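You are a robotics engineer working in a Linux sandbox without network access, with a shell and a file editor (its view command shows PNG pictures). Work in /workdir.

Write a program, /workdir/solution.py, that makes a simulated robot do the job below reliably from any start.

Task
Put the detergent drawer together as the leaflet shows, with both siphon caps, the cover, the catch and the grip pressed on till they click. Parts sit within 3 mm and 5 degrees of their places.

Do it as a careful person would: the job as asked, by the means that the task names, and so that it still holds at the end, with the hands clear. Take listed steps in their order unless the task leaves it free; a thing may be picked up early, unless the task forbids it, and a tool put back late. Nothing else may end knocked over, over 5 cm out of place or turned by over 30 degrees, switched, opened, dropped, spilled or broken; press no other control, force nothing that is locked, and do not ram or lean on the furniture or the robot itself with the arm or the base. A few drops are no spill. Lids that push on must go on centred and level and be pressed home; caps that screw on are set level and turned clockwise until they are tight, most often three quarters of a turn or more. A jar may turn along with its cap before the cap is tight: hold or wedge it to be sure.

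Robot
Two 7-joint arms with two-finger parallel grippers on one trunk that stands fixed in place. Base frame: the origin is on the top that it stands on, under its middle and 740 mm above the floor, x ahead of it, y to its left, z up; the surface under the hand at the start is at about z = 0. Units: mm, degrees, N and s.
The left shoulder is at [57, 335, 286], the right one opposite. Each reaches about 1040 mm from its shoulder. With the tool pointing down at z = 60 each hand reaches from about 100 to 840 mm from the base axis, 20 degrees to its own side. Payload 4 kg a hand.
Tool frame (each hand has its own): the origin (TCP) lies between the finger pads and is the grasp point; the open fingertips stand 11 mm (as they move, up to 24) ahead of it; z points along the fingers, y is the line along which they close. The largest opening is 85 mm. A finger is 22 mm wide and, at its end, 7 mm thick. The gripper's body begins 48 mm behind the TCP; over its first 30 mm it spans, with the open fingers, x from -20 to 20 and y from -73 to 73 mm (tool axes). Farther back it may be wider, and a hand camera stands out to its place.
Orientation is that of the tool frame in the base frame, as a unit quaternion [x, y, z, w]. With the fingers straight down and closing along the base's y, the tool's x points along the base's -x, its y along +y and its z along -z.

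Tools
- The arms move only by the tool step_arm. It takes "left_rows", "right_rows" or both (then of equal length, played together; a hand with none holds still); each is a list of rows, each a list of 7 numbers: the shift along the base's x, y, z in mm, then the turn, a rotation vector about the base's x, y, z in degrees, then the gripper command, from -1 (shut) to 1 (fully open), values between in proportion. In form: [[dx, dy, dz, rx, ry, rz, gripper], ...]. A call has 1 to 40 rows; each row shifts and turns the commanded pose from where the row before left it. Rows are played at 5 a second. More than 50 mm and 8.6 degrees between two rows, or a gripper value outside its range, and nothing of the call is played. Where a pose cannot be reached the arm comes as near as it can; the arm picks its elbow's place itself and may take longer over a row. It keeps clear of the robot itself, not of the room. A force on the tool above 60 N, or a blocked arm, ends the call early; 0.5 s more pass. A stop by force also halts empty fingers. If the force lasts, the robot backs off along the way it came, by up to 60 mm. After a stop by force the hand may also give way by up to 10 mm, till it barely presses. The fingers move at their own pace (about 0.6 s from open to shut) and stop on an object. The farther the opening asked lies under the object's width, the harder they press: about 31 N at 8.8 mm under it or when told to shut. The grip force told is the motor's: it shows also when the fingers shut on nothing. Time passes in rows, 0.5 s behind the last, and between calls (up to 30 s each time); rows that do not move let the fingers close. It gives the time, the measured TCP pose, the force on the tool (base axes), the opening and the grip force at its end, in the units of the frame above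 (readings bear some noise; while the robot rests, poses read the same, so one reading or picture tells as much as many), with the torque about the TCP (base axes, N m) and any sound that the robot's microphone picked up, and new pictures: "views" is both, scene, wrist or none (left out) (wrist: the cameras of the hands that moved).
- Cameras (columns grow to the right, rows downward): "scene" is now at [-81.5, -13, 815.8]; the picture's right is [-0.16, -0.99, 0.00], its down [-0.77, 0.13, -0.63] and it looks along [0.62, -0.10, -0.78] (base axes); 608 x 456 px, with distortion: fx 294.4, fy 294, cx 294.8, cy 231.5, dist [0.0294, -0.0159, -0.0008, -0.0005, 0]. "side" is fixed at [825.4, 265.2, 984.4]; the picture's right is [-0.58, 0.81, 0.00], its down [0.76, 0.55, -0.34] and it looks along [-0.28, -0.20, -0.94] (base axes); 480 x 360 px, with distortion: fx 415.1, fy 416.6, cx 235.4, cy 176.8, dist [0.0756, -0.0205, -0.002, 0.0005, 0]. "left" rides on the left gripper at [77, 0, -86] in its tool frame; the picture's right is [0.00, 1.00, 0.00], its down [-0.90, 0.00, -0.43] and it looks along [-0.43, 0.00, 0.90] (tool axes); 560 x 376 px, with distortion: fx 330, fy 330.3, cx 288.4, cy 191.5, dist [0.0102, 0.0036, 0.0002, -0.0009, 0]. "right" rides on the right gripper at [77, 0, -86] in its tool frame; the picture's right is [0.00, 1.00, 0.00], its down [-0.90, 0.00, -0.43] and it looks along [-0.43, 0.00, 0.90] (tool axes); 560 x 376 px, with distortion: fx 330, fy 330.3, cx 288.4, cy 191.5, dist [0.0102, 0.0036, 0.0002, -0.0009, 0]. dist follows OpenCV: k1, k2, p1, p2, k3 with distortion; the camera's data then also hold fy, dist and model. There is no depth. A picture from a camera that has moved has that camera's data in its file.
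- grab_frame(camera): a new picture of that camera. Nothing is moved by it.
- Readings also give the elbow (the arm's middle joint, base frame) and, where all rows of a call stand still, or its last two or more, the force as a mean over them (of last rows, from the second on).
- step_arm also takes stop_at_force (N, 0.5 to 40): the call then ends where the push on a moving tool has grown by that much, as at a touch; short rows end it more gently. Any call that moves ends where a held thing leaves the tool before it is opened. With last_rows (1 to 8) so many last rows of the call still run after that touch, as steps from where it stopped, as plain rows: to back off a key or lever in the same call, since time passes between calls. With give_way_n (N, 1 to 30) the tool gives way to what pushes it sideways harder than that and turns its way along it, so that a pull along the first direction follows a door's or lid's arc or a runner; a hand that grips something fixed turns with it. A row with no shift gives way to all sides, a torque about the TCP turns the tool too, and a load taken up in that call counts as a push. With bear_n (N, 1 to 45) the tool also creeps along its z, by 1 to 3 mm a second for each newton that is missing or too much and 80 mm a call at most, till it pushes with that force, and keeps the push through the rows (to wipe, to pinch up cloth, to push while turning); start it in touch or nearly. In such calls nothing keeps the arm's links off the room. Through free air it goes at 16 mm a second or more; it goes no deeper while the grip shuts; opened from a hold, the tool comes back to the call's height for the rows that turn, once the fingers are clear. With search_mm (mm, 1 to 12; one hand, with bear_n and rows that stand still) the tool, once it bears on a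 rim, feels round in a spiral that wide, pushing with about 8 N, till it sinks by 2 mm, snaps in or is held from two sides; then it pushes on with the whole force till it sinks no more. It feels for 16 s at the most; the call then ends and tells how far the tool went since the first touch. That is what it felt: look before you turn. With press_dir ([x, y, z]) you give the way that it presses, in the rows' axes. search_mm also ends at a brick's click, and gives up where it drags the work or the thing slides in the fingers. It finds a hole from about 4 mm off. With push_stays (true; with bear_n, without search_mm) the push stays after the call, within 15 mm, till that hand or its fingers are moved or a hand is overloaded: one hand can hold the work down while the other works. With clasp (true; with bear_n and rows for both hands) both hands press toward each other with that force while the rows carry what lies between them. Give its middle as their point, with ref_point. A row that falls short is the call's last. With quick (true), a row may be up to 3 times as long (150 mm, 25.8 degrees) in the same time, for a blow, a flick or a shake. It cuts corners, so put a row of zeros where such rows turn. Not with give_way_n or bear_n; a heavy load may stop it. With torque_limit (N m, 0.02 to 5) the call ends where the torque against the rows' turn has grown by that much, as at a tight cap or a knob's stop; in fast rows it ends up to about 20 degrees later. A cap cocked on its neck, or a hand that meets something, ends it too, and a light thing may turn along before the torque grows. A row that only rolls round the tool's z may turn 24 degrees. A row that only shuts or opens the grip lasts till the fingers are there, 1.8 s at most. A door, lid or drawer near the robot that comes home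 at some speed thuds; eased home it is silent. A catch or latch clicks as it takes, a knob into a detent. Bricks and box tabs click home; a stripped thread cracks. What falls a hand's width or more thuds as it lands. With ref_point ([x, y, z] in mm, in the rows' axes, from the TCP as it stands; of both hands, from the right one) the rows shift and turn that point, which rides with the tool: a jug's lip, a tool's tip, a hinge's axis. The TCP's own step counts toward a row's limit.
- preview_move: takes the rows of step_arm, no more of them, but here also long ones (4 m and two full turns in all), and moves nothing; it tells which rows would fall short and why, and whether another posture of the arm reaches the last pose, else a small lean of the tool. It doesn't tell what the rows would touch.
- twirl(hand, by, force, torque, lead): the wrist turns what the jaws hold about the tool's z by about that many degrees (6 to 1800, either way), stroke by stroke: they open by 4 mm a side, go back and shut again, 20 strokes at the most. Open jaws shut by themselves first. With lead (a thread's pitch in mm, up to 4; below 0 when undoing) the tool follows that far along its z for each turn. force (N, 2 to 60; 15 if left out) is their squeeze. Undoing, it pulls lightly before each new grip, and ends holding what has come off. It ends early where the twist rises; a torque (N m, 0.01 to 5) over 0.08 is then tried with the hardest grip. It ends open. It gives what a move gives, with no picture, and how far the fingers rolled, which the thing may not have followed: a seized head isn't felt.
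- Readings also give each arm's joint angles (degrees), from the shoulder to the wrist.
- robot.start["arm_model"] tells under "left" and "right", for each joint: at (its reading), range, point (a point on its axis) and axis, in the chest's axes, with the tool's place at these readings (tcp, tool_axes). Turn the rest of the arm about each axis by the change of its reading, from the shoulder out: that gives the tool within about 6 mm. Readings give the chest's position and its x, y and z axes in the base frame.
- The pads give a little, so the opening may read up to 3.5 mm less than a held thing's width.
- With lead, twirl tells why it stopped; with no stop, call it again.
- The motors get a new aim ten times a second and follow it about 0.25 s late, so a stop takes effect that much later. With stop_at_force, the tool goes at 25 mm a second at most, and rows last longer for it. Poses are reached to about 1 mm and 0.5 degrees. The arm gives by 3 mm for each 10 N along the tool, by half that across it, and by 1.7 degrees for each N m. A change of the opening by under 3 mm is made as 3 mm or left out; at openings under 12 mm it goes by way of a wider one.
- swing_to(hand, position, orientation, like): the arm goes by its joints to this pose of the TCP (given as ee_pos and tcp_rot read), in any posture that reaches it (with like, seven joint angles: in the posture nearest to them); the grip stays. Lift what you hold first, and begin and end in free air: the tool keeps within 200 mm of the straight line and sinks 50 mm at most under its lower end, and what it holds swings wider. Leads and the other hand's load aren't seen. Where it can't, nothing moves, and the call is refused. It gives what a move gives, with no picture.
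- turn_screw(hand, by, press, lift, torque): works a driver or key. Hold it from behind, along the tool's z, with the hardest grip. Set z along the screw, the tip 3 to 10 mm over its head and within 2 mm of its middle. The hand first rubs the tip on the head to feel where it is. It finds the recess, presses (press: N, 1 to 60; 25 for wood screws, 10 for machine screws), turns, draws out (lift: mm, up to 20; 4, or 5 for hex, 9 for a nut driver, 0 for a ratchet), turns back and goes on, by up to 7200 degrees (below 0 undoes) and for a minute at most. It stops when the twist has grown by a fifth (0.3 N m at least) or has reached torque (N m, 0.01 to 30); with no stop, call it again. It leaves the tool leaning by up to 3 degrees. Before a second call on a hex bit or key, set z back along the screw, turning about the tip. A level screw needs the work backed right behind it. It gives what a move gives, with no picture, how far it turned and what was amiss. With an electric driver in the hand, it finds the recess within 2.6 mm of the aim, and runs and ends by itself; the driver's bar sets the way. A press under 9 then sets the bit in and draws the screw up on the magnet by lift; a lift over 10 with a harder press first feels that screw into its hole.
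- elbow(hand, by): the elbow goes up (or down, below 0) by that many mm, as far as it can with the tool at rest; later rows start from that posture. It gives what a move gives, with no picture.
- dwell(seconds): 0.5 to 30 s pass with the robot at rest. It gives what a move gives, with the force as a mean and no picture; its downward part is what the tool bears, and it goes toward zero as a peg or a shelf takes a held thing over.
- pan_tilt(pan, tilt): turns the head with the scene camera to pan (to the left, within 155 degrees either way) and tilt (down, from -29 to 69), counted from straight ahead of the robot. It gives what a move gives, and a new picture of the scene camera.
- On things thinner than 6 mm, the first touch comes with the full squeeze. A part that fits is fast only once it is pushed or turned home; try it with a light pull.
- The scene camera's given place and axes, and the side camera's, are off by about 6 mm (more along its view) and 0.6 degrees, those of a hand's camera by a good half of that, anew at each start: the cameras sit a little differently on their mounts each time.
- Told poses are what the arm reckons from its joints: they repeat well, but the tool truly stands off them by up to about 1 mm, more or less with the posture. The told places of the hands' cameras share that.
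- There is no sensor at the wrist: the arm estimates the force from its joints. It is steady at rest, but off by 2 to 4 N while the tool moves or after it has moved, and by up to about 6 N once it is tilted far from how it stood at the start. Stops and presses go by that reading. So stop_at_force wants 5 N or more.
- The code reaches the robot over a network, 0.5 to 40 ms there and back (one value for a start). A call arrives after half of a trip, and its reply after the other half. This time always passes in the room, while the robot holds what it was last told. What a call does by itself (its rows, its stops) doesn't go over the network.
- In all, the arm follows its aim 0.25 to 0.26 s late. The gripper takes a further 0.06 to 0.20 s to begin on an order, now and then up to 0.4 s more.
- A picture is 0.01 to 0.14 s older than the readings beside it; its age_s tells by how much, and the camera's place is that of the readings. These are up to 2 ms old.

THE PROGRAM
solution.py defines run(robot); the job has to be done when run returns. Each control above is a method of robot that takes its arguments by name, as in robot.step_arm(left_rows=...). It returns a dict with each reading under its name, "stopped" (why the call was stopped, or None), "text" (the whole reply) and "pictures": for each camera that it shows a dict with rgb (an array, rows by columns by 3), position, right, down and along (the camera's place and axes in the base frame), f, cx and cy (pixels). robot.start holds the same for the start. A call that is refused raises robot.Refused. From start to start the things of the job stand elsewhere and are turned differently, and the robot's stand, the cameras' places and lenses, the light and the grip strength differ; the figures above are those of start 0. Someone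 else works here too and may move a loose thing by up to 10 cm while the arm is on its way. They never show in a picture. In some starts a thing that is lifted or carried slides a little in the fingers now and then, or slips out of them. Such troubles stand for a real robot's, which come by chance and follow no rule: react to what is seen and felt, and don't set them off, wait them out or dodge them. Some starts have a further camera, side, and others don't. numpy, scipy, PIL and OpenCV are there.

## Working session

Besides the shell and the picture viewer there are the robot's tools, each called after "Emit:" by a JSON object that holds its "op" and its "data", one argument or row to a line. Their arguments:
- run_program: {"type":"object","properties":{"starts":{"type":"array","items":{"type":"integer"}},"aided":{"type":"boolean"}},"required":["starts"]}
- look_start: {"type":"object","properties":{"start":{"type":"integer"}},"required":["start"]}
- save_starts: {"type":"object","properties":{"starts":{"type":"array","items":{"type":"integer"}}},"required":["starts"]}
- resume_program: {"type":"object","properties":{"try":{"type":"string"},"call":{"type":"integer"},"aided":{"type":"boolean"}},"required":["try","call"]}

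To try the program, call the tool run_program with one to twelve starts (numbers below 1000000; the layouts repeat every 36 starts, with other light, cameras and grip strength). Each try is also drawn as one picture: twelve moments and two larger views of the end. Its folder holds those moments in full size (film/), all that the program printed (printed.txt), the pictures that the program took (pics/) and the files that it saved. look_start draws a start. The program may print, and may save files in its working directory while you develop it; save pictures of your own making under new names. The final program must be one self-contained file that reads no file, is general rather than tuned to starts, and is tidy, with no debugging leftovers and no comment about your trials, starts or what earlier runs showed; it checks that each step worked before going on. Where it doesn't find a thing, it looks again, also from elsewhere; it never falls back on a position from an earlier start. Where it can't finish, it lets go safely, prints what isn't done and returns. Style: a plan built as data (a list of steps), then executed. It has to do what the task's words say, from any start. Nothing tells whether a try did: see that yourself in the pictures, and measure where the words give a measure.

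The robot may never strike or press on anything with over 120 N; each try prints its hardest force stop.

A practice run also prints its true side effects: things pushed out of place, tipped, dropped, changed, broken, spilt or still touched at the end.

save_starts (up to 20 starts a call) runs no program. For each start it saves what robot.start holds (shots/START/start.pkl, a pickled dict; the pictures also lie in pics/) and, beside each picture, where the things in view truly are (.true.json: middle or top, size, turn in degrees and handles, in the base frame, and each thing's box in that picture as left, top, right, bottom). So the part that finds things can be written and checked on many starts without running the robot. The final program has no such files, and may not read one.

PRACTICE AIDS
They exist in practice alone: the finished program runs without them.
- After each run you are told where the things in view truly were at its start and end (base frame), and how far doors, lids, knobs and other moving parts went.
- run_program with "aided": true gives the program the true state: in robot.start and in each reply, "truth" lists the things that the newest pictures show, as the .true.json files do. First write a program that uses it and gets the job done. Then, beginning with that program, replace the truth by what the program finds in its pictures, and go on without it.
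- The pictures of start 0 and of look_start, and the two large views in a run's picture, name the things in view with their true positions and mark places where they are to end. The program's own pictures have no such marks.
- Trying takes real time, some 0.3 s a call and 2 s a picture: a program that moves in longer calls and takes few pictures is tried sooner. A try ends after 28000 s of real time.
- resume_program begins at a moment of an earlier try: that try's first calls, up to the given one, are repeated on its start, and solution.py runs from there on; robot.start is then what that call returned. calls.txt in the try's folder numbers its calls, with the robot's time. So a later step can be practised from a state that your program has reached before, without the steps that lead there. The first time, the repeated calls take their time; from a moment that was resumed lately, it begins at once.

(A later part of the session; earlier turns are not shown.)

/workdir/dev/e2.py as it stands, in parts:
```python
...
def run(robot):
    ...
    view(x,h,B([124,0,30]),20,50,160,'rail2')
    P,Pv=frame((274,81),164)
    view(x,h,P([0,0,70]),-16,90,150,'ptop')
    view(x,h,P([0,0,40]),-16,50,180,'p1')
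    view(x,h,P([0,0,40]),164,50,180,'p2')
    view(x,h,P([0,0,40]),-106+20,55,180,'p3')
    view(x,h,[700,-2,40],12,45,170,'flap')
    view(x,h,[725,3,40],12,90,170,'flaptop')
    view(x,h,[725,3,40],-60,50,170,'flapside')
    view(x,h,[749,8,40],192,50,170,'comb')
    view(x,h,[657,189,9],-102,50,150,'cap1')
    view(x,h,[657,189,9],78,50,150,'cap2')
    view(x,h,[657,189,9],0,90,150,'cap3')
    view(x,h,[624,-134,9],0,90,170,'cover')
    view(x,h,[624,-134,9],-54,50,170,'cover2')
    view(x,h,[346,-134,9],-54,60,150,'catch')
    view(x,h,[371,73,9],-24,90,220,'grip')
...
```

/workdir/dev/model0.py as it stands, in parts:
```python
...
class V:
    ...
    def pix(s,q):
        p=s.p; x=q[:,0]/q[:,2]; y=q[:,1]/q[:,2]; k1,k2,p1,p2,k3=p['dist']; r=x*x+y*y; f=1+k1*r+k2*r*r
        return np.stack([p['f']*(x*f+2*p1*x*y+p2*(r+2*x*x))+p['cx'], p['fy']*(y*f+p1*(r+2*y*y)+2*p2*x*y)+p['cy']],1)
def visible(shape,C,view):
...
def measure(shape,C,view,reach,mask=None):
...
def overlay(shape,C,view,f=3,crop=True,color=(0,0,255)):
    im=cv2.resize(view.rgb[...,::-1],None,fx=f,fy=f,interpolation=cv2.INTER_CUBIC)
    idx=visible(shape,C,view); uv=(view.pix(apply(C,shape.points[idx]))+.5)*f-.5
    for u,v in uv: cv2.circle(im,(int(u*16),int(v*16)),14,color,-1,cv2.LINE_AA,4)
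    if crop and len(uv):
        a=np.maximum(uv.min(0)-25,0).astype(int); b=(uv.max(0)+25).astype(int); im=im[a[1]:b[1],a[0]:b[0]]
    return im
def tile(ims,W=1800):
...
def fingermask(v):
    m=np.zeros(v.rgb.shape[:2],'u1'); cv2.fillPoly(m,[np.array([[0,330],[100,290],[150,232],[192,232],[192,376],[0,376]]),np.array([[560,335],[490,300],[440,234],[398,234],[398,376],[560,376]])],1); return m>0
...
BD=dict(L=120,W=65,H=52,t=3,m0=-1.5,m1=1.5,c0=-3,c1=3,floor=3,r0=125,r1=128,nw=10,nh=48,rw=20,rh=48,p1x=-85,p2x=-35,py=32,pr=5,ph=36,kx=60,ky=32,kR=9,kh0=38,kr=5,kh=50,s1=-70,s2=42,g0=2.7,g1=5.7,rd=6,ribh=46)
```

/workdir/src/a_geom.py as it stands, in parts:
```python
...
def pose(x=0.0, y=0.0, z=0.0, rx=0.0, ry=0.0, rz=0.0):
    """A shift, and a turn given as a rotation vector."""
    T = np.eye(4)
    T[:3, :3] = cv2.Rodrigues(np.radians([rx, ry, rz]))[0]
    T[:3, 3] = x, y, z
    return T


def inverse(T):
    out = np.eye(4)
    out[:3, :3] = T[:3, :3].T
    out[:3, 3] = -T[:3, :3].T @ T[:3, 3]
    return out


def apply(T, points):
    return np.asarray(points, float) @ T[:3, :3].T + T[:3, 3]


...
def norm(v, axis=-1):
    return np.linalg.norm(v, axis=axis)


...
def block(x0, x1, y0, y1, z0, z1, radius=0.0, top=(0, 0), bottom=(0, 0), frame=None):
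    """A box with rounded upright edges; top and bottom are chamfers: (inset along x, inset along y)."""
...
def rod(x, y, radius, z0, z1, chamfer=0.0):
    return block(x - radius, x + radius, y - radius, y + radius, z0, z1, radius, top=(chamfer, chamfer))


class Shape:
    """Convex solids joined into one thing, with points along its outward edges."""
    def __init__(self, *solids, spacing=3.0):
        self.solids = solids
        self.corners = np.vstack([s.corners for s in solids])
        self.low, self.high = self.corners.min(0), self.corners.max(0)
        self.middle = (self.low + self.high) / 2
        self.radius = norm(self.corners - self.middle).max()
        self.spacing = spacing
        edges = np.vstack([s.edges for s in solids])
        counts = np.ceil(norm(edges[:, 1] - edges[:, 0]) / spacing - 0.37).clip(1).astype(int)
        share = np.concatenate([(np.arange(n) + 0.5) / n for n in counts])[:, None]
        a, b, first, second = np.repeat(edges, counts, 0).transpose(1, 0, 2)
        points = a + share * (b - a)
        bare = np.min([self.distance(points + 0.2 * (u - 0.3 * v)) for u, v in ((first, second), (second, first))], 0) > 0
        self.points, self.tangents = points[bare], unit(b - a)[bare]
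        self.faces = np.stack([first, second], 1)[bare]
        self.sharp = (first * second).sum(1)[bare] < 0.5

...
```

View /workdir/pics/a.png

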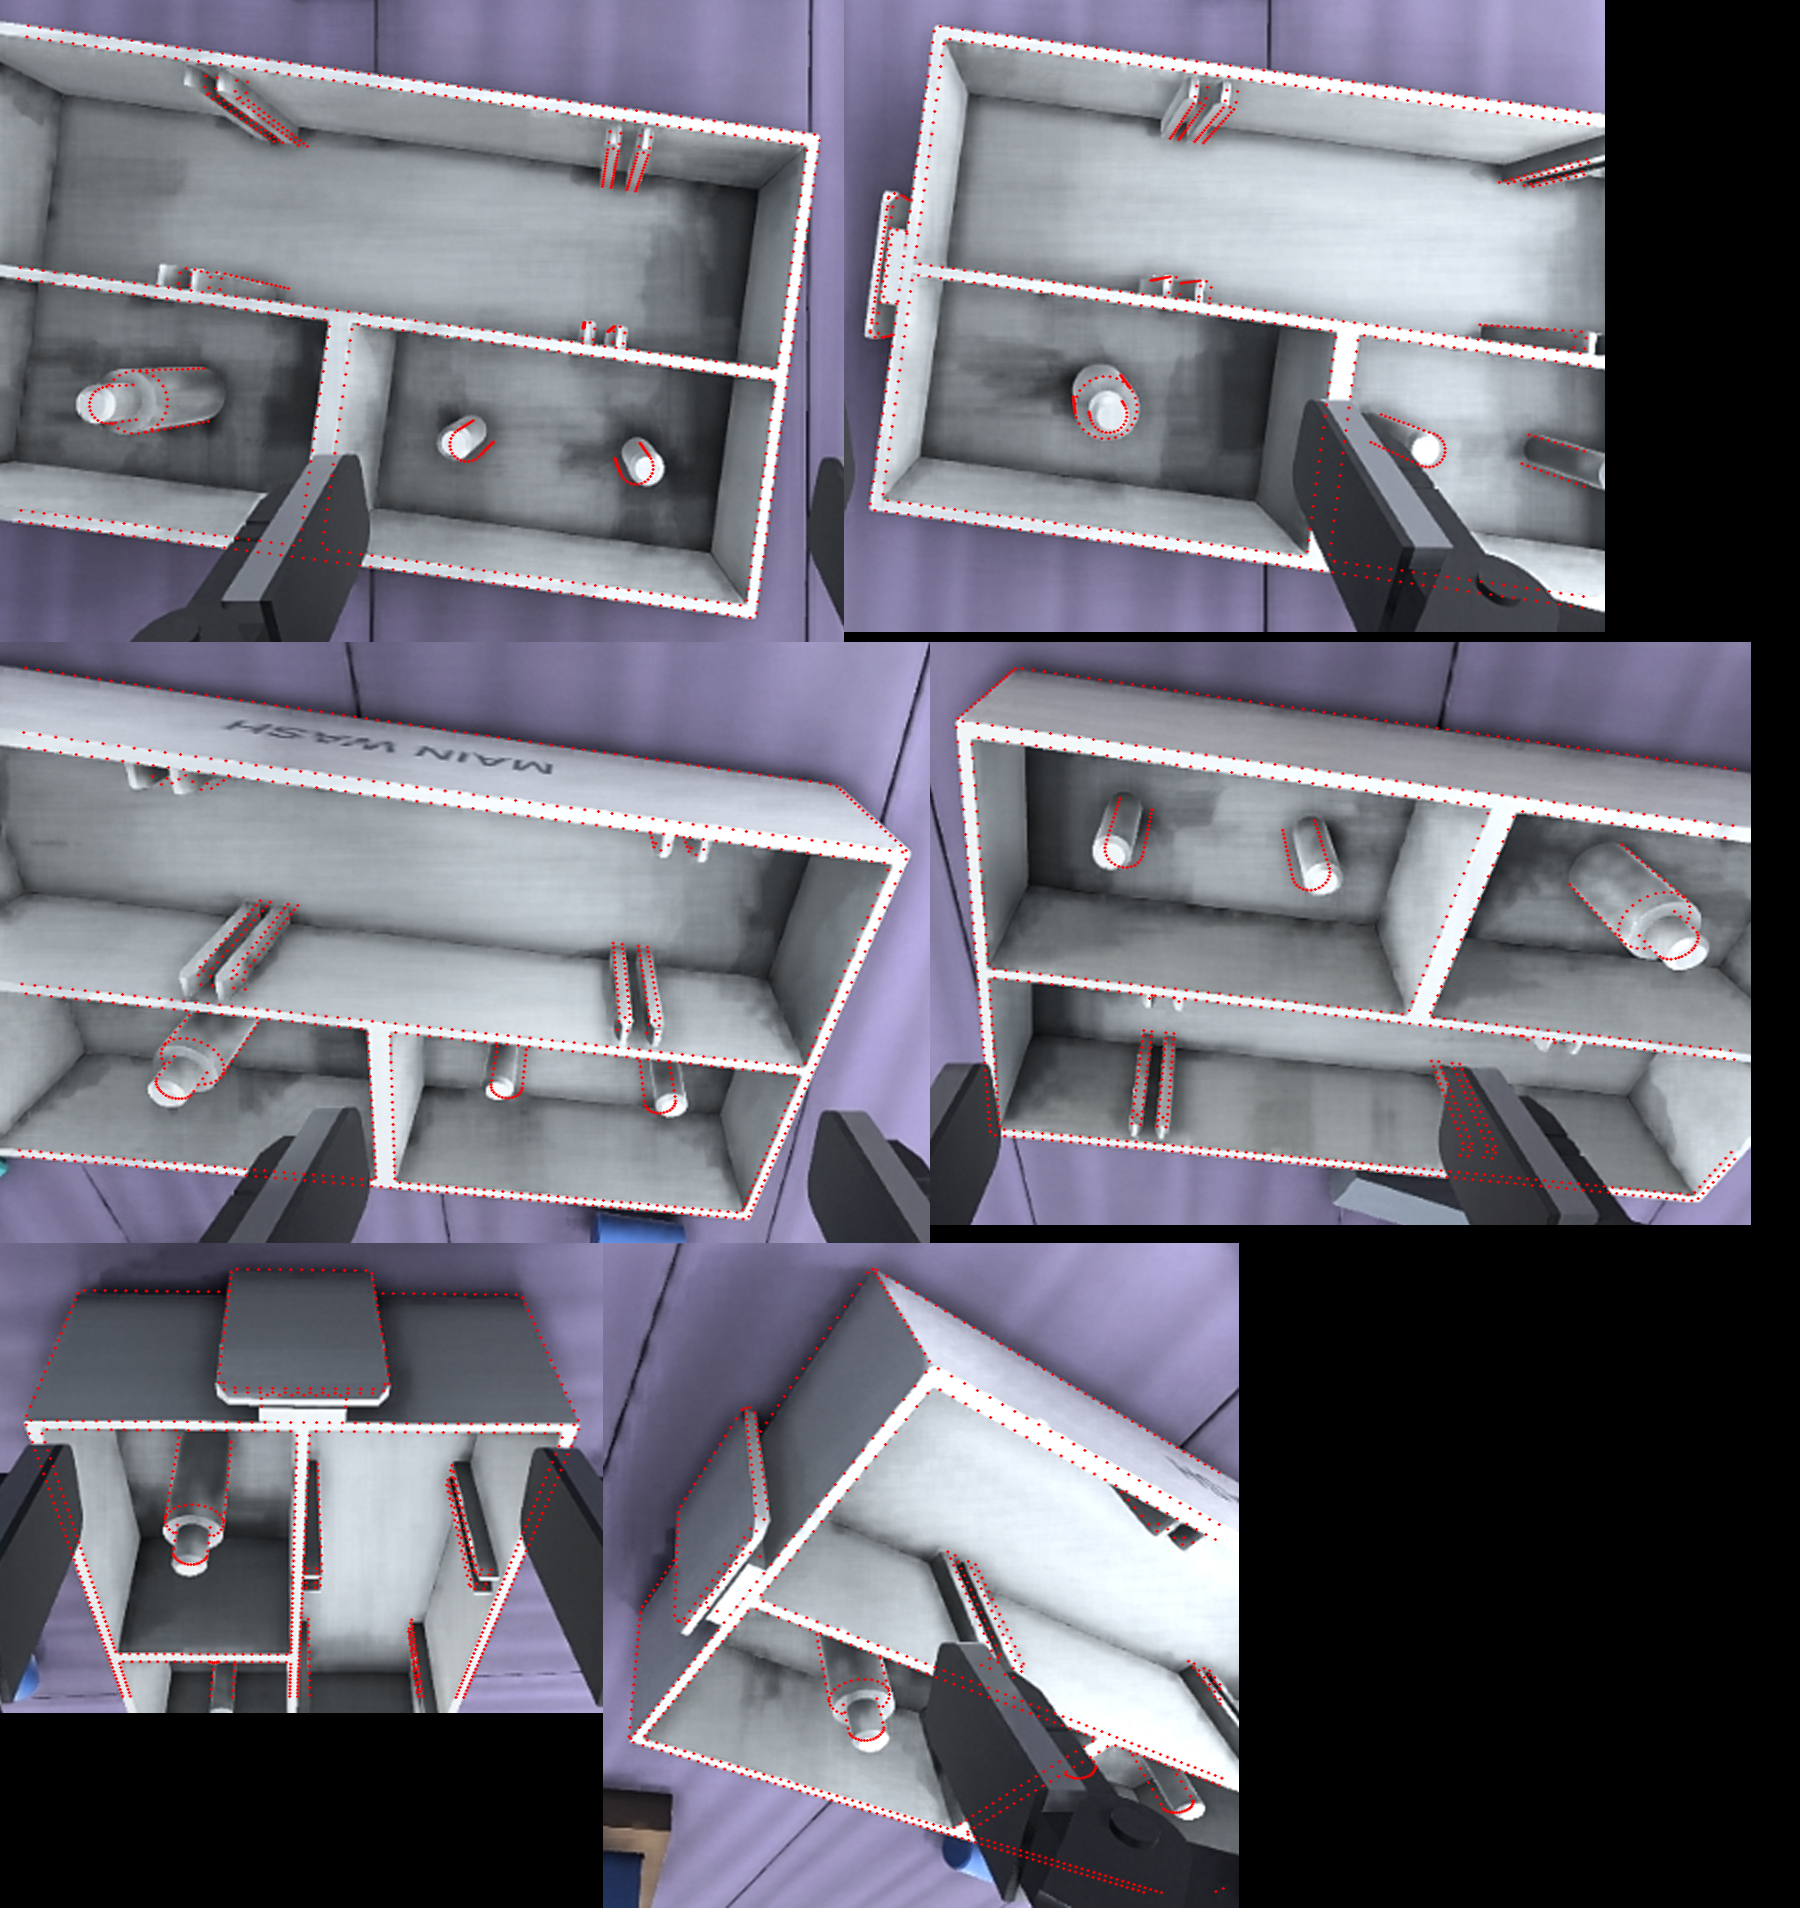

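```bash
cd /workdir; sed -i 's/\[bare\] < 0.5$/[bare] < 0.8/' src/a_geom.py; cat >> dev/model0.py <<'E'
def fitdims(build,d,keys,Cs,vs,reaches,masks=None,free_view=True,Cfun=None,x0=None):
    d=dict(d); Cs=list(Cs); x=None if x0 is None else np.array(x0,float)
    for reach in reaches:
        sh=build(d)
        cur=Cs if Cfun is None else [Cfun(x,i) for i in range(len(vs))]
        M=[measure(sh,c,v,reach,fingermask(v) if masks is None else masks[i]) for i,(c,v) in enumerate(zip(cur,vs))]
        dP=[]
        for k in keys:
            for e in (1e-3,-1e-3):
                s2=build({**d,k:d[k]+e})
                if len(s2.points)==len(sh.points): break
            dP.append((s2.points-sh.points)/e if len(s2.points)==len(sh.points) else 0*sh.points)
        dP=np.array(dP).reshape(len(keys),len(sh.points),3); nk=len(keys)
        def res(y):
            P=sh.points+np.tensordot(y[:nk],dP,1); out=[y[:nk]*0.05]
            for i,(v,m) in enumerate(zip(vs,M)):
                if not len(m[0]): continue
                c=Cs[i]@pose(*y[nk+6*i:nk+6*i+6]) if Cfun is None else Cfun(x+y[nk:],i)
                out.append(m[3]*((v.pix(apply(c,P[m[0]]))-m[1])*m[2]).sum(1))
            return np.concatenate(out)
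        r=least_squares(res,np.zeros(nk+(6*len(vs) if Cfun is None else len(x))),loss='cauchy',f_scale=max(reach/5,.3),max_nfev=12)
        for k,y in zip(keys,r.x): d[k]+=y
        if Cfun is None: Cs=[c@pose(*r.x[nk+6*i:nk+6*i+6]) for i,c in enumerate(Cs)]
        else: x=x+r.x[nk:]
        print(reach,'med',round(np.median(abs(r.fun)),3),len(r.fun))
    print({k:round(float(d[k]),2) for k in keys})
    return d,(Cs if Cfun is None else x)
E
cat > dev/ba2.py <<'E'
exec(open('/workdir/dev/model0.py').read())
S=pickle.load(open('/workdir/runs/005_start0/shots.pkl','rb'))
vs=[V(s) for s in S[:12]]
d=dict(BD); B0=pose(510,105,0,0,0,-97)@pose(-4)
d.update(p1x=-87,p2x=-33,kh0=41,kh=53,rh=50,nh=50,nw=12,s2=45,rd=5,ribh=47)
x=pickle.load(open('/workdir/dev/x1.pkl','rb'))
def C(x,v): return inverse(v.T@pose(*x[6:12]))@B0@pose(*x[:6])
keys=[k for k in d if k not in('L','H','floor')]
d,Cs=fitdims(body,d,keys,[C(x,v) for v in vs],vs,(4,3,3,2,2,1.5))
pickle.dump((d,Cs),open('/workdir/dev/x2.pkl','wb'))
def res(x):
    out=[]
    for v,c in zip(vs,Cs):
        D=inverse(C(x,v))@c
        out+=[D[:3,3],Rotation.from_matrix(D[:3,:3]).as_rotvec(degrees=True)*3]
    return np.concatenate(out)
r=least_squares(res,x); print(r.x); print(r.fun.reshape(-1,6)/[1,1,1,3,3,3]); pickle.dump(r.x,open('/workdir/dev/x3.pkl','wb'))
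E
python3 dev/ba2.py
```

```text
4 med 0.257 10658
3 med 0.204 10557
3 med 0.201 10562
2 med 0.183 10486
2 med 0.18 10475
1.5 med 0.166 10368
{'W': 64.82, 't': 3.25, 'm0': -1.52, 'm1': 1.52, 'c0': -2.97, 'c1': 2.96, 'r0': 124.66, 'r1': 128.39, 'nw': 10.01, 'nh': 52.17, 'rw': 19.96, 'rh': 52.05, 'p1x': -88.05, 'p2x': -32.06, 'py': 31.5, 'pr': 5.04, 'ph': 37.63, 'kx': 60.04, 'ky': 31.48, 'kR': 9.08, 'kh0': 42.12, 'kr': 5.04, 'kh': 53.75, 's1': -70.03, 's2': 44.98, 'g0': 2.46, 'g1': 6.32, 'rd': 5.98, 'ribh': 48.28}
[-1.46  0.22 -2.64 -0.06 -0.03 -0.27 -2.72  1.59 -5.42  0.13  0.1  -0.33]
[[ 0.21  0.18  0.26 -0.09 -0.02 -0.01]
 [ 0.02  0.16  0.2  -0.05 -0.02  0.  ]
 [-0.07 -0.04  0.02 -0.1  -0.   -0.01]
 [ 0.11 -0.19  0.01  0.    0.03  0.01]
 [-0.32 -0.04  0.33  0.05  0.06  0.05]
 [ 0.13  0.25 -0.44  0.14  0.09  0.05]
 [ 0.16 -0.09  0.21 -0.02 -0.03 -0.01]
 [-0.29 -0.17  0.01 -0.04 -0.04 -0.01]
 [-0.05  0.16  0.19  0.04 -0.03 -0.03]
 [-0.02 -0.12 -0.46 -0.02  0.01 -0.06]
 [ 0.22  0.09 -0.19  0.03 -0.06 -0.02]
 [-0.1  -0.18 -0.14  0.07  0.02  0.04]]
```

```bash
cd /workdir; cat > dev/ba3.py <<'E'
exec(open('/workdir/dev/model0.py').read())
S=pickle.load(open('/workdir/runs/006_start0/shots.pkl','rb'))
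W={'closed':0,'w10':9.9,'w20':20,'w30':29.9,'w45':44.9,'w60':60,'w85':84.9}
vs=[V(s) for s in S if s['tag'] in W]
x=pickle.load(open('/workdir/dev/x3.pkl','rb'))
M=pose(77,0,-85.35,-19.97,-19.97,88.34)@pose(*x[6:])
print(M)
def fing(d):
    s=[]
    for w in d['ws']:
        ph=np.arcsin((w/2-d['a'])/57.15); tip=d['tip']-57.15*(1-np.cos(ph))
        for sg in (-1,1): s.append(block(-d['hw'],d['hw'],sg*(w/2+d['i']),sg*(w/2+d['o']),tip-d['len'],tip))
    return Shape(*s,spacing=1.5)
d=dict(a=5.3,tip=24,hw=11,i=0,o=7,len=37.5)
ims=[]
for v in vs:
    if v.tag in('closed','w30','w85'):
        v.rgb=(255*(v.rgb/255)**0.6).astype('u1')
        ims.append(overlay(fing({**d,'ws':[W[v.tag]]}),inverse(M),v,4))
cv2.imwrite('/workdir/pics/a.png',tile(ims,1700))
E
python3 dev/ba3.py
```

```text
[[  0.01  -0.9   -0.43  77.89]
 [  1.     0.01   0.    -2.72]
 [  0.    -0.43   0.9  -90.93]
 [  0.     0.     0.     1.  ]]
```

View /workdir/pics/a.png

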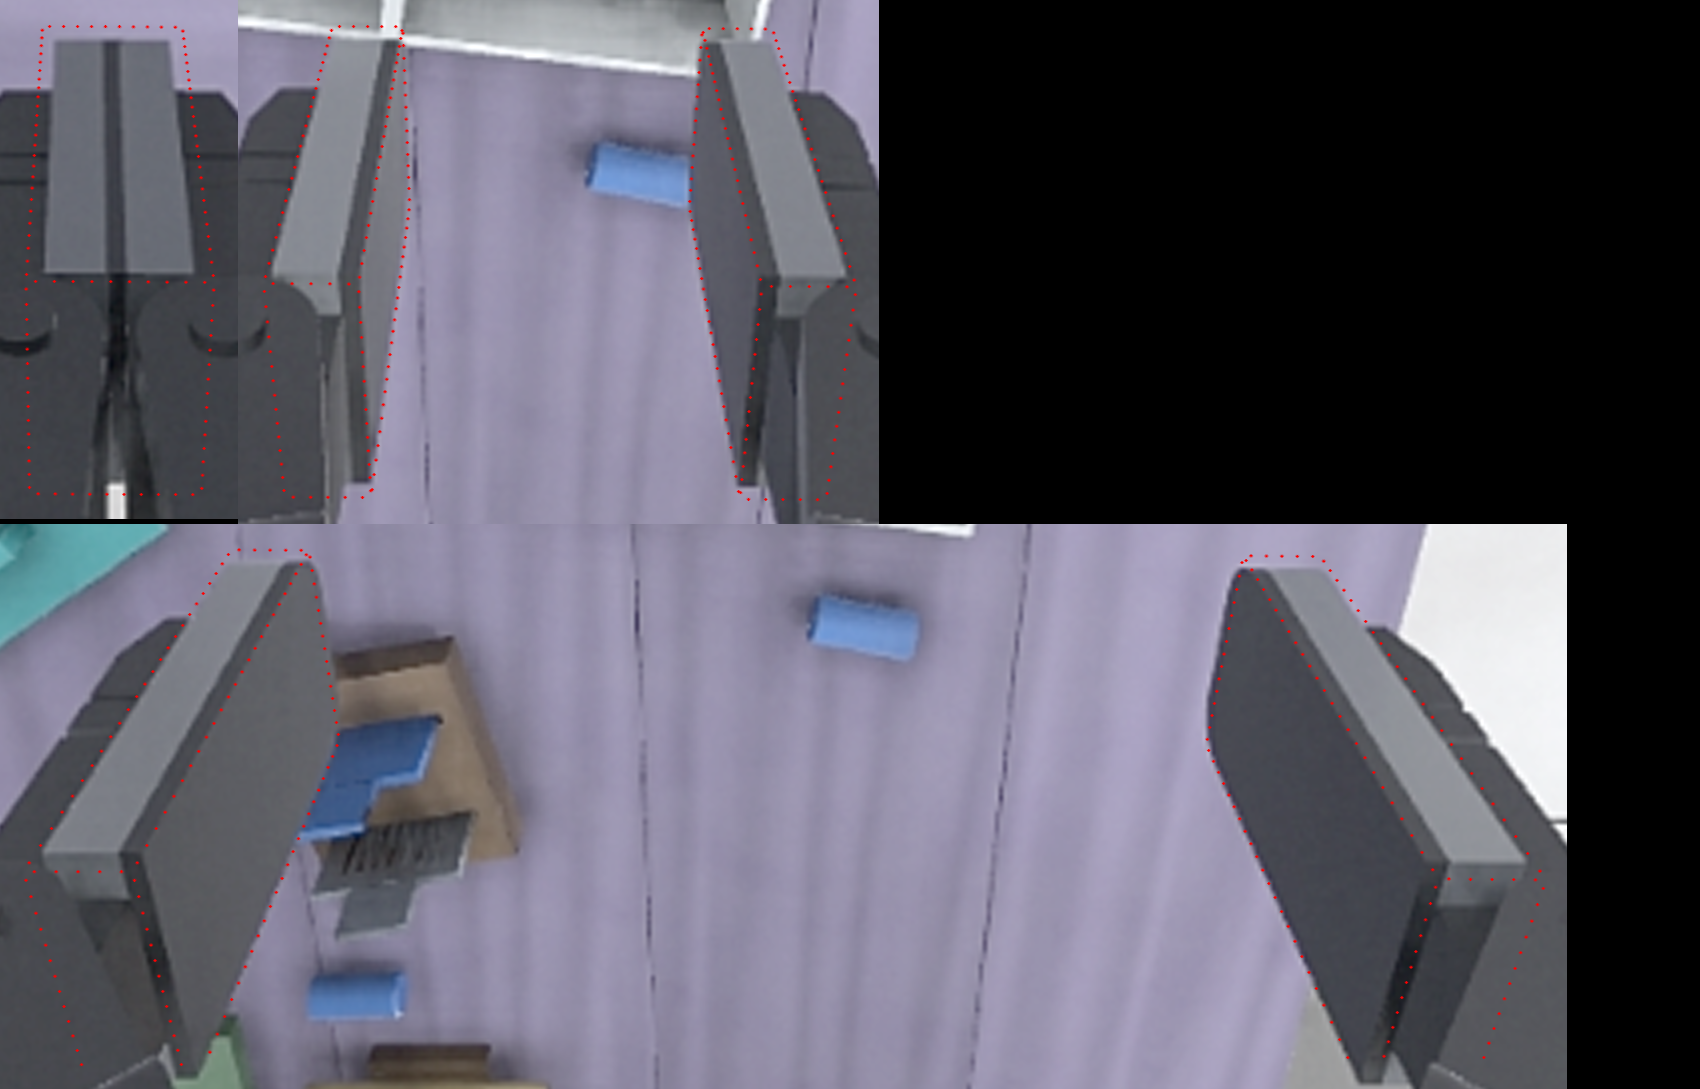

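```bash
cd /workdir; cat > dev/ba4.py <<'E'
exec(open('/workdir/dev/model0.py').read())
S=pickle.load(open('/workdir/runs/006_start0/shots.pkl','rb'))
W={'w10':9.9,'w20':20,'w30':29.9,'w45':44.9,'w60':60,'w85':84.9}
vs=[V(s) for s in S if s['tag'] in W]
x=pickle.load(open('/workdir/dev/x3.pkl','rb'))
M0=pose(77,0,-85.35,-19.97,-19.97,88.34); M=M0@pose(*x[6:])
def fing(d,w):
    s=[]
    ph=np.arcsin((w/2-d['a'])/57.15); tip=d['tip']-57.15*(1-np.cos(ph))
    for sg in (-1,1):
        s.append(block(-d['hw'],d['hw'],sg*(w/2+d['i']),sg*(w/2+d['o']),tip-d['len'],tip,top=(d['c'],0)))
    sh=Shape(*s,spacing=1.0)
    P=sh.points
    keep=((P[:,0]>d['hw']-.01)&(P[:,2]<tip-d['c']-1)&((abs(P[:,1])>w/2+1.5)|(P[:,2]>1e3)))|((abs(P[:,2]-tip+d['c'])<.01)&(P[:,0]>0)&(abs(P[:,1])>w/2+1.5)&(abs(P[:,1])<w/2+5.5))|((P[:,0]<-d['hw']+.01)&(P[:,2]<tip-5))|((P[:,2]>tip-.01)&(abs(P[:,0])<7))
    for k in ('points','tangents','faces','sharp'): setattr(sh,k,getattr(sh,k)[keep])
    return sh
d=dict(a=5.3,tip=24,hw=11,i=0,o=6.5,len=36.5,c=2)
for v in vs:
    v.img=cv2.GaussianBlur((255*(v.rgb/255)**0.6).astype('f4'),(0,0),0.6)
    print(v.tag,end=' ')
    z=np.zeros(v.rgb.shape[:2],bool)
    d2,_=fitdims(lambda d:fing(d,W[v.tag]),d,['tip','i','o','len','c'],[None],[v],(3,2,2),masks=[z],Cfun=lambda x,i:inverse(M),x0=[0])
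v.rgb=v.img.astype('u1'); cv2.imwrite('/workdir/pics/a.png',overlay(fing(d2,84.9),inverse(M),v,4))
d=d2; sh=fing(d,85.1); X=[]
for s in [i for i in range(40) if i!=26]:
    D=pickle.load(open(f'/workdir/shots/{s}/start.pkl','rb'))
    for h in ('left','right'):
        v=V(dict(pic=D['pictures'][h],tag='')); v.img=cv2.GaussianBlur((255*(v.rgb/255)**0.6).astype('f4'),(0,0),0.6)
        # coarse search over shifts of the camera
        g=cv2.GaussianBlur(np.hypot(*[norm(cv2.Sobel(v.img,-1,*a)) for a in((1,0),(0,1))]).clip(0,150),(0,0),1)
        idx=visible(sh,inverse(M0),v); P=sh.points[idx]
        c=np.array(list(itertools.product(np.arange(-8,8.1,.5),np.arange(-8,8.1,.5),np.arange(-9,9.1,1.5))))
        q=apply(inverse(M0),P)[None]-c[:,None]; uv=v.pix(q.reshape(-1,3)).round().astype(int)
        sc=g[uv[:,1].clip(0,375),uv[:,0].clip(0,559)].reshape(len(c),-1).mean(1)
        y=np.r_[c[sc.argmax()],0,0,0]
        for reach in (3,2,2):
            m=measure(sh,inverse(M0@pose(*y)),v,reach)
            r=least_squares(lambda y:np.r_[m[3]*((v.pix(apply(inverse(M0@pose(*y)),sh.points[m[0]]))-m[1])*m[2]).sum(1),y[3:]*2],y,loss='cauchy',f_scale=.5); y=r.x
        X.append(np.r_[(M0@pose(*y))[:3,3],y[3:],np.median(abs(r.fun))])
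X=np.array(X); print(X[:10]); print('mean',X.mean(0),'sd',X.std(0),'max',X.max(0),X.min(0))
E
python3 dev/ba4.py | grep -v "^[32] med"
```

```text
w10 3 med 0.212 186
{'tip': 27.33, 'i': 0.12, 'o': 6.65, 'len': 39.68, 'c': 5.94}
w20 3 med 0.17 183
{'tip': 25.37, 'i': 0.0, 'o': 6.61, 'len': 37.68, 'c': 4.08}
w30 3 med 0.15 184
{'tip': 25.58, 'i': 0.06, 'o': 6.65, 'len': 37.94, 'c': 3.94}
w45 3 med 0.162 182
{'tip': 25.43, 'i': 0.04, 'o': 6.64, 'len': 37.76, 'c': 3.71}
w60 3 med 0.155 185
{'tip': 25.31, 'i': -0.05, 'o': 6.58, 'len': 37.44, 'c': 3.74}
w85 3 med 0.138 178
{'tip': 25.62, 'i': 0.02, 'o': 6.62, 'len': 37.65, 'c': 3.67}
[[ 77.69  -2.47 -90.38   0.1    0.03  -0.3    0.12]
 [ 74.65   3.02 -85.03  -0.09   0.31   0.15   0.13]
 [ 73.07   0.6  -80.87   0.3    0.27  -0.08   0.08]
 [ 78.07  -0.77 -87.09   0.16  -0.01  -0.06   0.12]
 [ 77.31   0.79 -80.77  -0.02  -0.22   0.     0.14]
 [ 75.44  -1.22 -87.54   0.2   -0.23   0.29   0.16]
 [ 80.58  -1.31 -91.82   0.08   0.19   0.16   0.1 ]
 [ 73.03   1.64 -82.21  -0.28  -0.03   0.08   0.16]
 [ 76.99   2.11 -94.23  -0.08  -0.34   0.1    0.18]
 [ 79.72  -1.99 -89.75  -0.25  -0.07   0.12   0.13]]
mean [ 76.17   0.05 -85.21   0.01   0.03   0.1    0.13] sd [2.45 1.94 3.65 0.17 0.22 0.24 0.03] max [ 81.63   4.06 -76.99   0.44   0.67   0.74   0.23] [ 70.23  -5.01 -94.23  -0.48  -0.47  -0.49   0.08]
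```

```bash
cd /workdir; cat > dev/ba5.py <<'E'
exec(open('/workdir/dev/model0.py').read())
S=pickle.load(open('/workdir/runs/005_start0/shots.pkl','rb'))
A={s['tag']:V(s) for s in S}
xc=pickle.load(open('/workdir/dev/x3.pkl','rb')); Z=xc[2]
ims=[]
def go(name,build,d,keys,tags,P0,show,reaches=(6,4,3,2,2),f=3):
    vs=[A[t] for t in tags]; print(name)
    Cf=lambda x,i: inverse(vs[i].T@pose(*xc[6:]))@pose(x[0]+.4,x[1]+1.4,Z)@P0@pose(rz=x[2])
    d,x=fitdims(build,d,keys,None or [None]*len(vs),vs,reaches,Cfun=Cf,x0=[0,0,0]); print(x)
    for t in show: ims.append(overlay(build(d),Cf(x,tags.index(t)),A[t],f))
def panel(d):
    t=d['t']
    return Shape(block(-t,t,-d['w'],d['w'],0,d['h'],radius=2,top=(1,1)),block(-d['lt'],d['lt'],-d['lw'],d['lw'],d['h'],d['lh'],top=(d['lc'],d['lc'])),
      block(-d['cx'],-t,d['ci'],d['co'],0,d['ch0']),block(-d['cx'],-t,-d['ci'],-d['co'],0,d['ch0']),block(-d['cx'],-t,-d['co'],d['co'],d['ch0'],d['ch']))
d=dict(t=7,w=78,h=70,lt=4,lw=15,lh=80,lc=1.5,cx=15,ci=11,co=24.5,ch0=52,ch=56)
go('panel',panel,d,list(d),['ptop','p1','p2','p3'],pose(274,81,0,rz=164)@pose(4),['ptop','p1','p2'],f=2)
def plate(d): return Shape(block(-d['t'],d['t'],-d['w'],d['w'],19,d['h']),block(-d['t'],d['t'],-d['tw'],d['tw'],d['h'],d['th']),spacing=1.5)
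d=dict(t=2,w=29.5,h=51,tw=15,th=71)
go('flap',plate,d,list(d),['flap','flapside'],pose(700,-2,0,rz=-168),['flap','flapside'])
go('comb',plate,d,list(d),['flap','flapside'],pose(749,8,0,rz=-168),['flapside'])
def cover(d): return Shape(block(-d['l'],d['l'],-d['w'],d['w'],d['z0'],d['z1']),block(-d['hl'],d['hl'],-d['hw'],d['hw'],d['z1'],d['h'],radius=2,top=(1,1)),spacing=1.5)
d=dict(l=59,w=32,z0=7,z1=10,hl=22,hw=4.5,h=26)
go('cover',cover,d,list(d),['cover2','flapside','ob2','rail2'],pose(624,-134,0,rz=126),['cover2','rail2'])
def cap(d): return Shape(block(-d['r'],d['r'],-d['r'],d['r'],-d['l'],d['l'],d['r'],top=(1,1),frame=pose(z=9,ry=90)),spacing=1.5)
d=dict(r=9,l=19.5)
go('cap',cap,d,list(d),['cap1','cap2','top','ob1'],pose(657,189,0,rz=-102),['cap1'],f=5)
def catch(d): return Shape(rod(0,0,d['r'],0,d['h'],d['c']),spacing=1.5)
d=dict(r=12,h=20,c=1.5)
go('catch',catch,d,list(d),['catch','p1','p3'],pose(346,-134,0),['catch'],f=4)
def grip(d): return Shape(block(-d['t'],d['t'],-d['w'],d['w'],0,d['h']),spacing=1.5)
d=dict(t=10,w=40,h=16)
go('grip',grip,d,list(d),['grip','p3','top','rail','ptop'],pose(371,73,0,rz=-24),['p3'],f=2)
cv2.imwrite('/workdir/pics/a.png',tile(ims,1800))
E
python3 dev/ba5.py | grep -v "^[6432] med"
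```

```text
panel
{'t': 6.88, 'w': 78.11, 'h': 72.09, 'lt': 4.12, 'lw': 14.97, 'lh': 80.51, 'lc': -0.02, 'cx': 14.96, 'ci': 12.12, 'co': 25.95, 'ch0': 51.35, 'ch': 56.29}
[ 0.34 -0.74  0.03]
flap
{'t': 1.99, 'w': 29.38, 'h': 50.64, 'tw': 14.17, 'th': 72.51}
[ 0.91 -0.94 -0.42]
comb
{'t': 1.95, 'w': 29.32, 'h': 50.44, 'tw': 13.86, 'th': 72.33}
[ 1.19 -0.71 -0.34]
cover
{'l': 59.39, 'w': 31.98, 'z0': 9.59, 'z1': 9.49, 'hl': 21.96, 'hw': 5.14, 'h': 27.94}
[-0.01 -0.56 -0.49]
cap
{'r': 9.26, 'l': 19.42}
[ 0.24  1.02 -0.28]
catch
{'r': 11.91, 'h': 19.31, 'c': -0.06}
[  0.14  -0.75 -21.18]
grip
{'t': 9.96, 'w': 39.9, 'h': 18.04}
[ 0.08 -1.12 -0.34]
```

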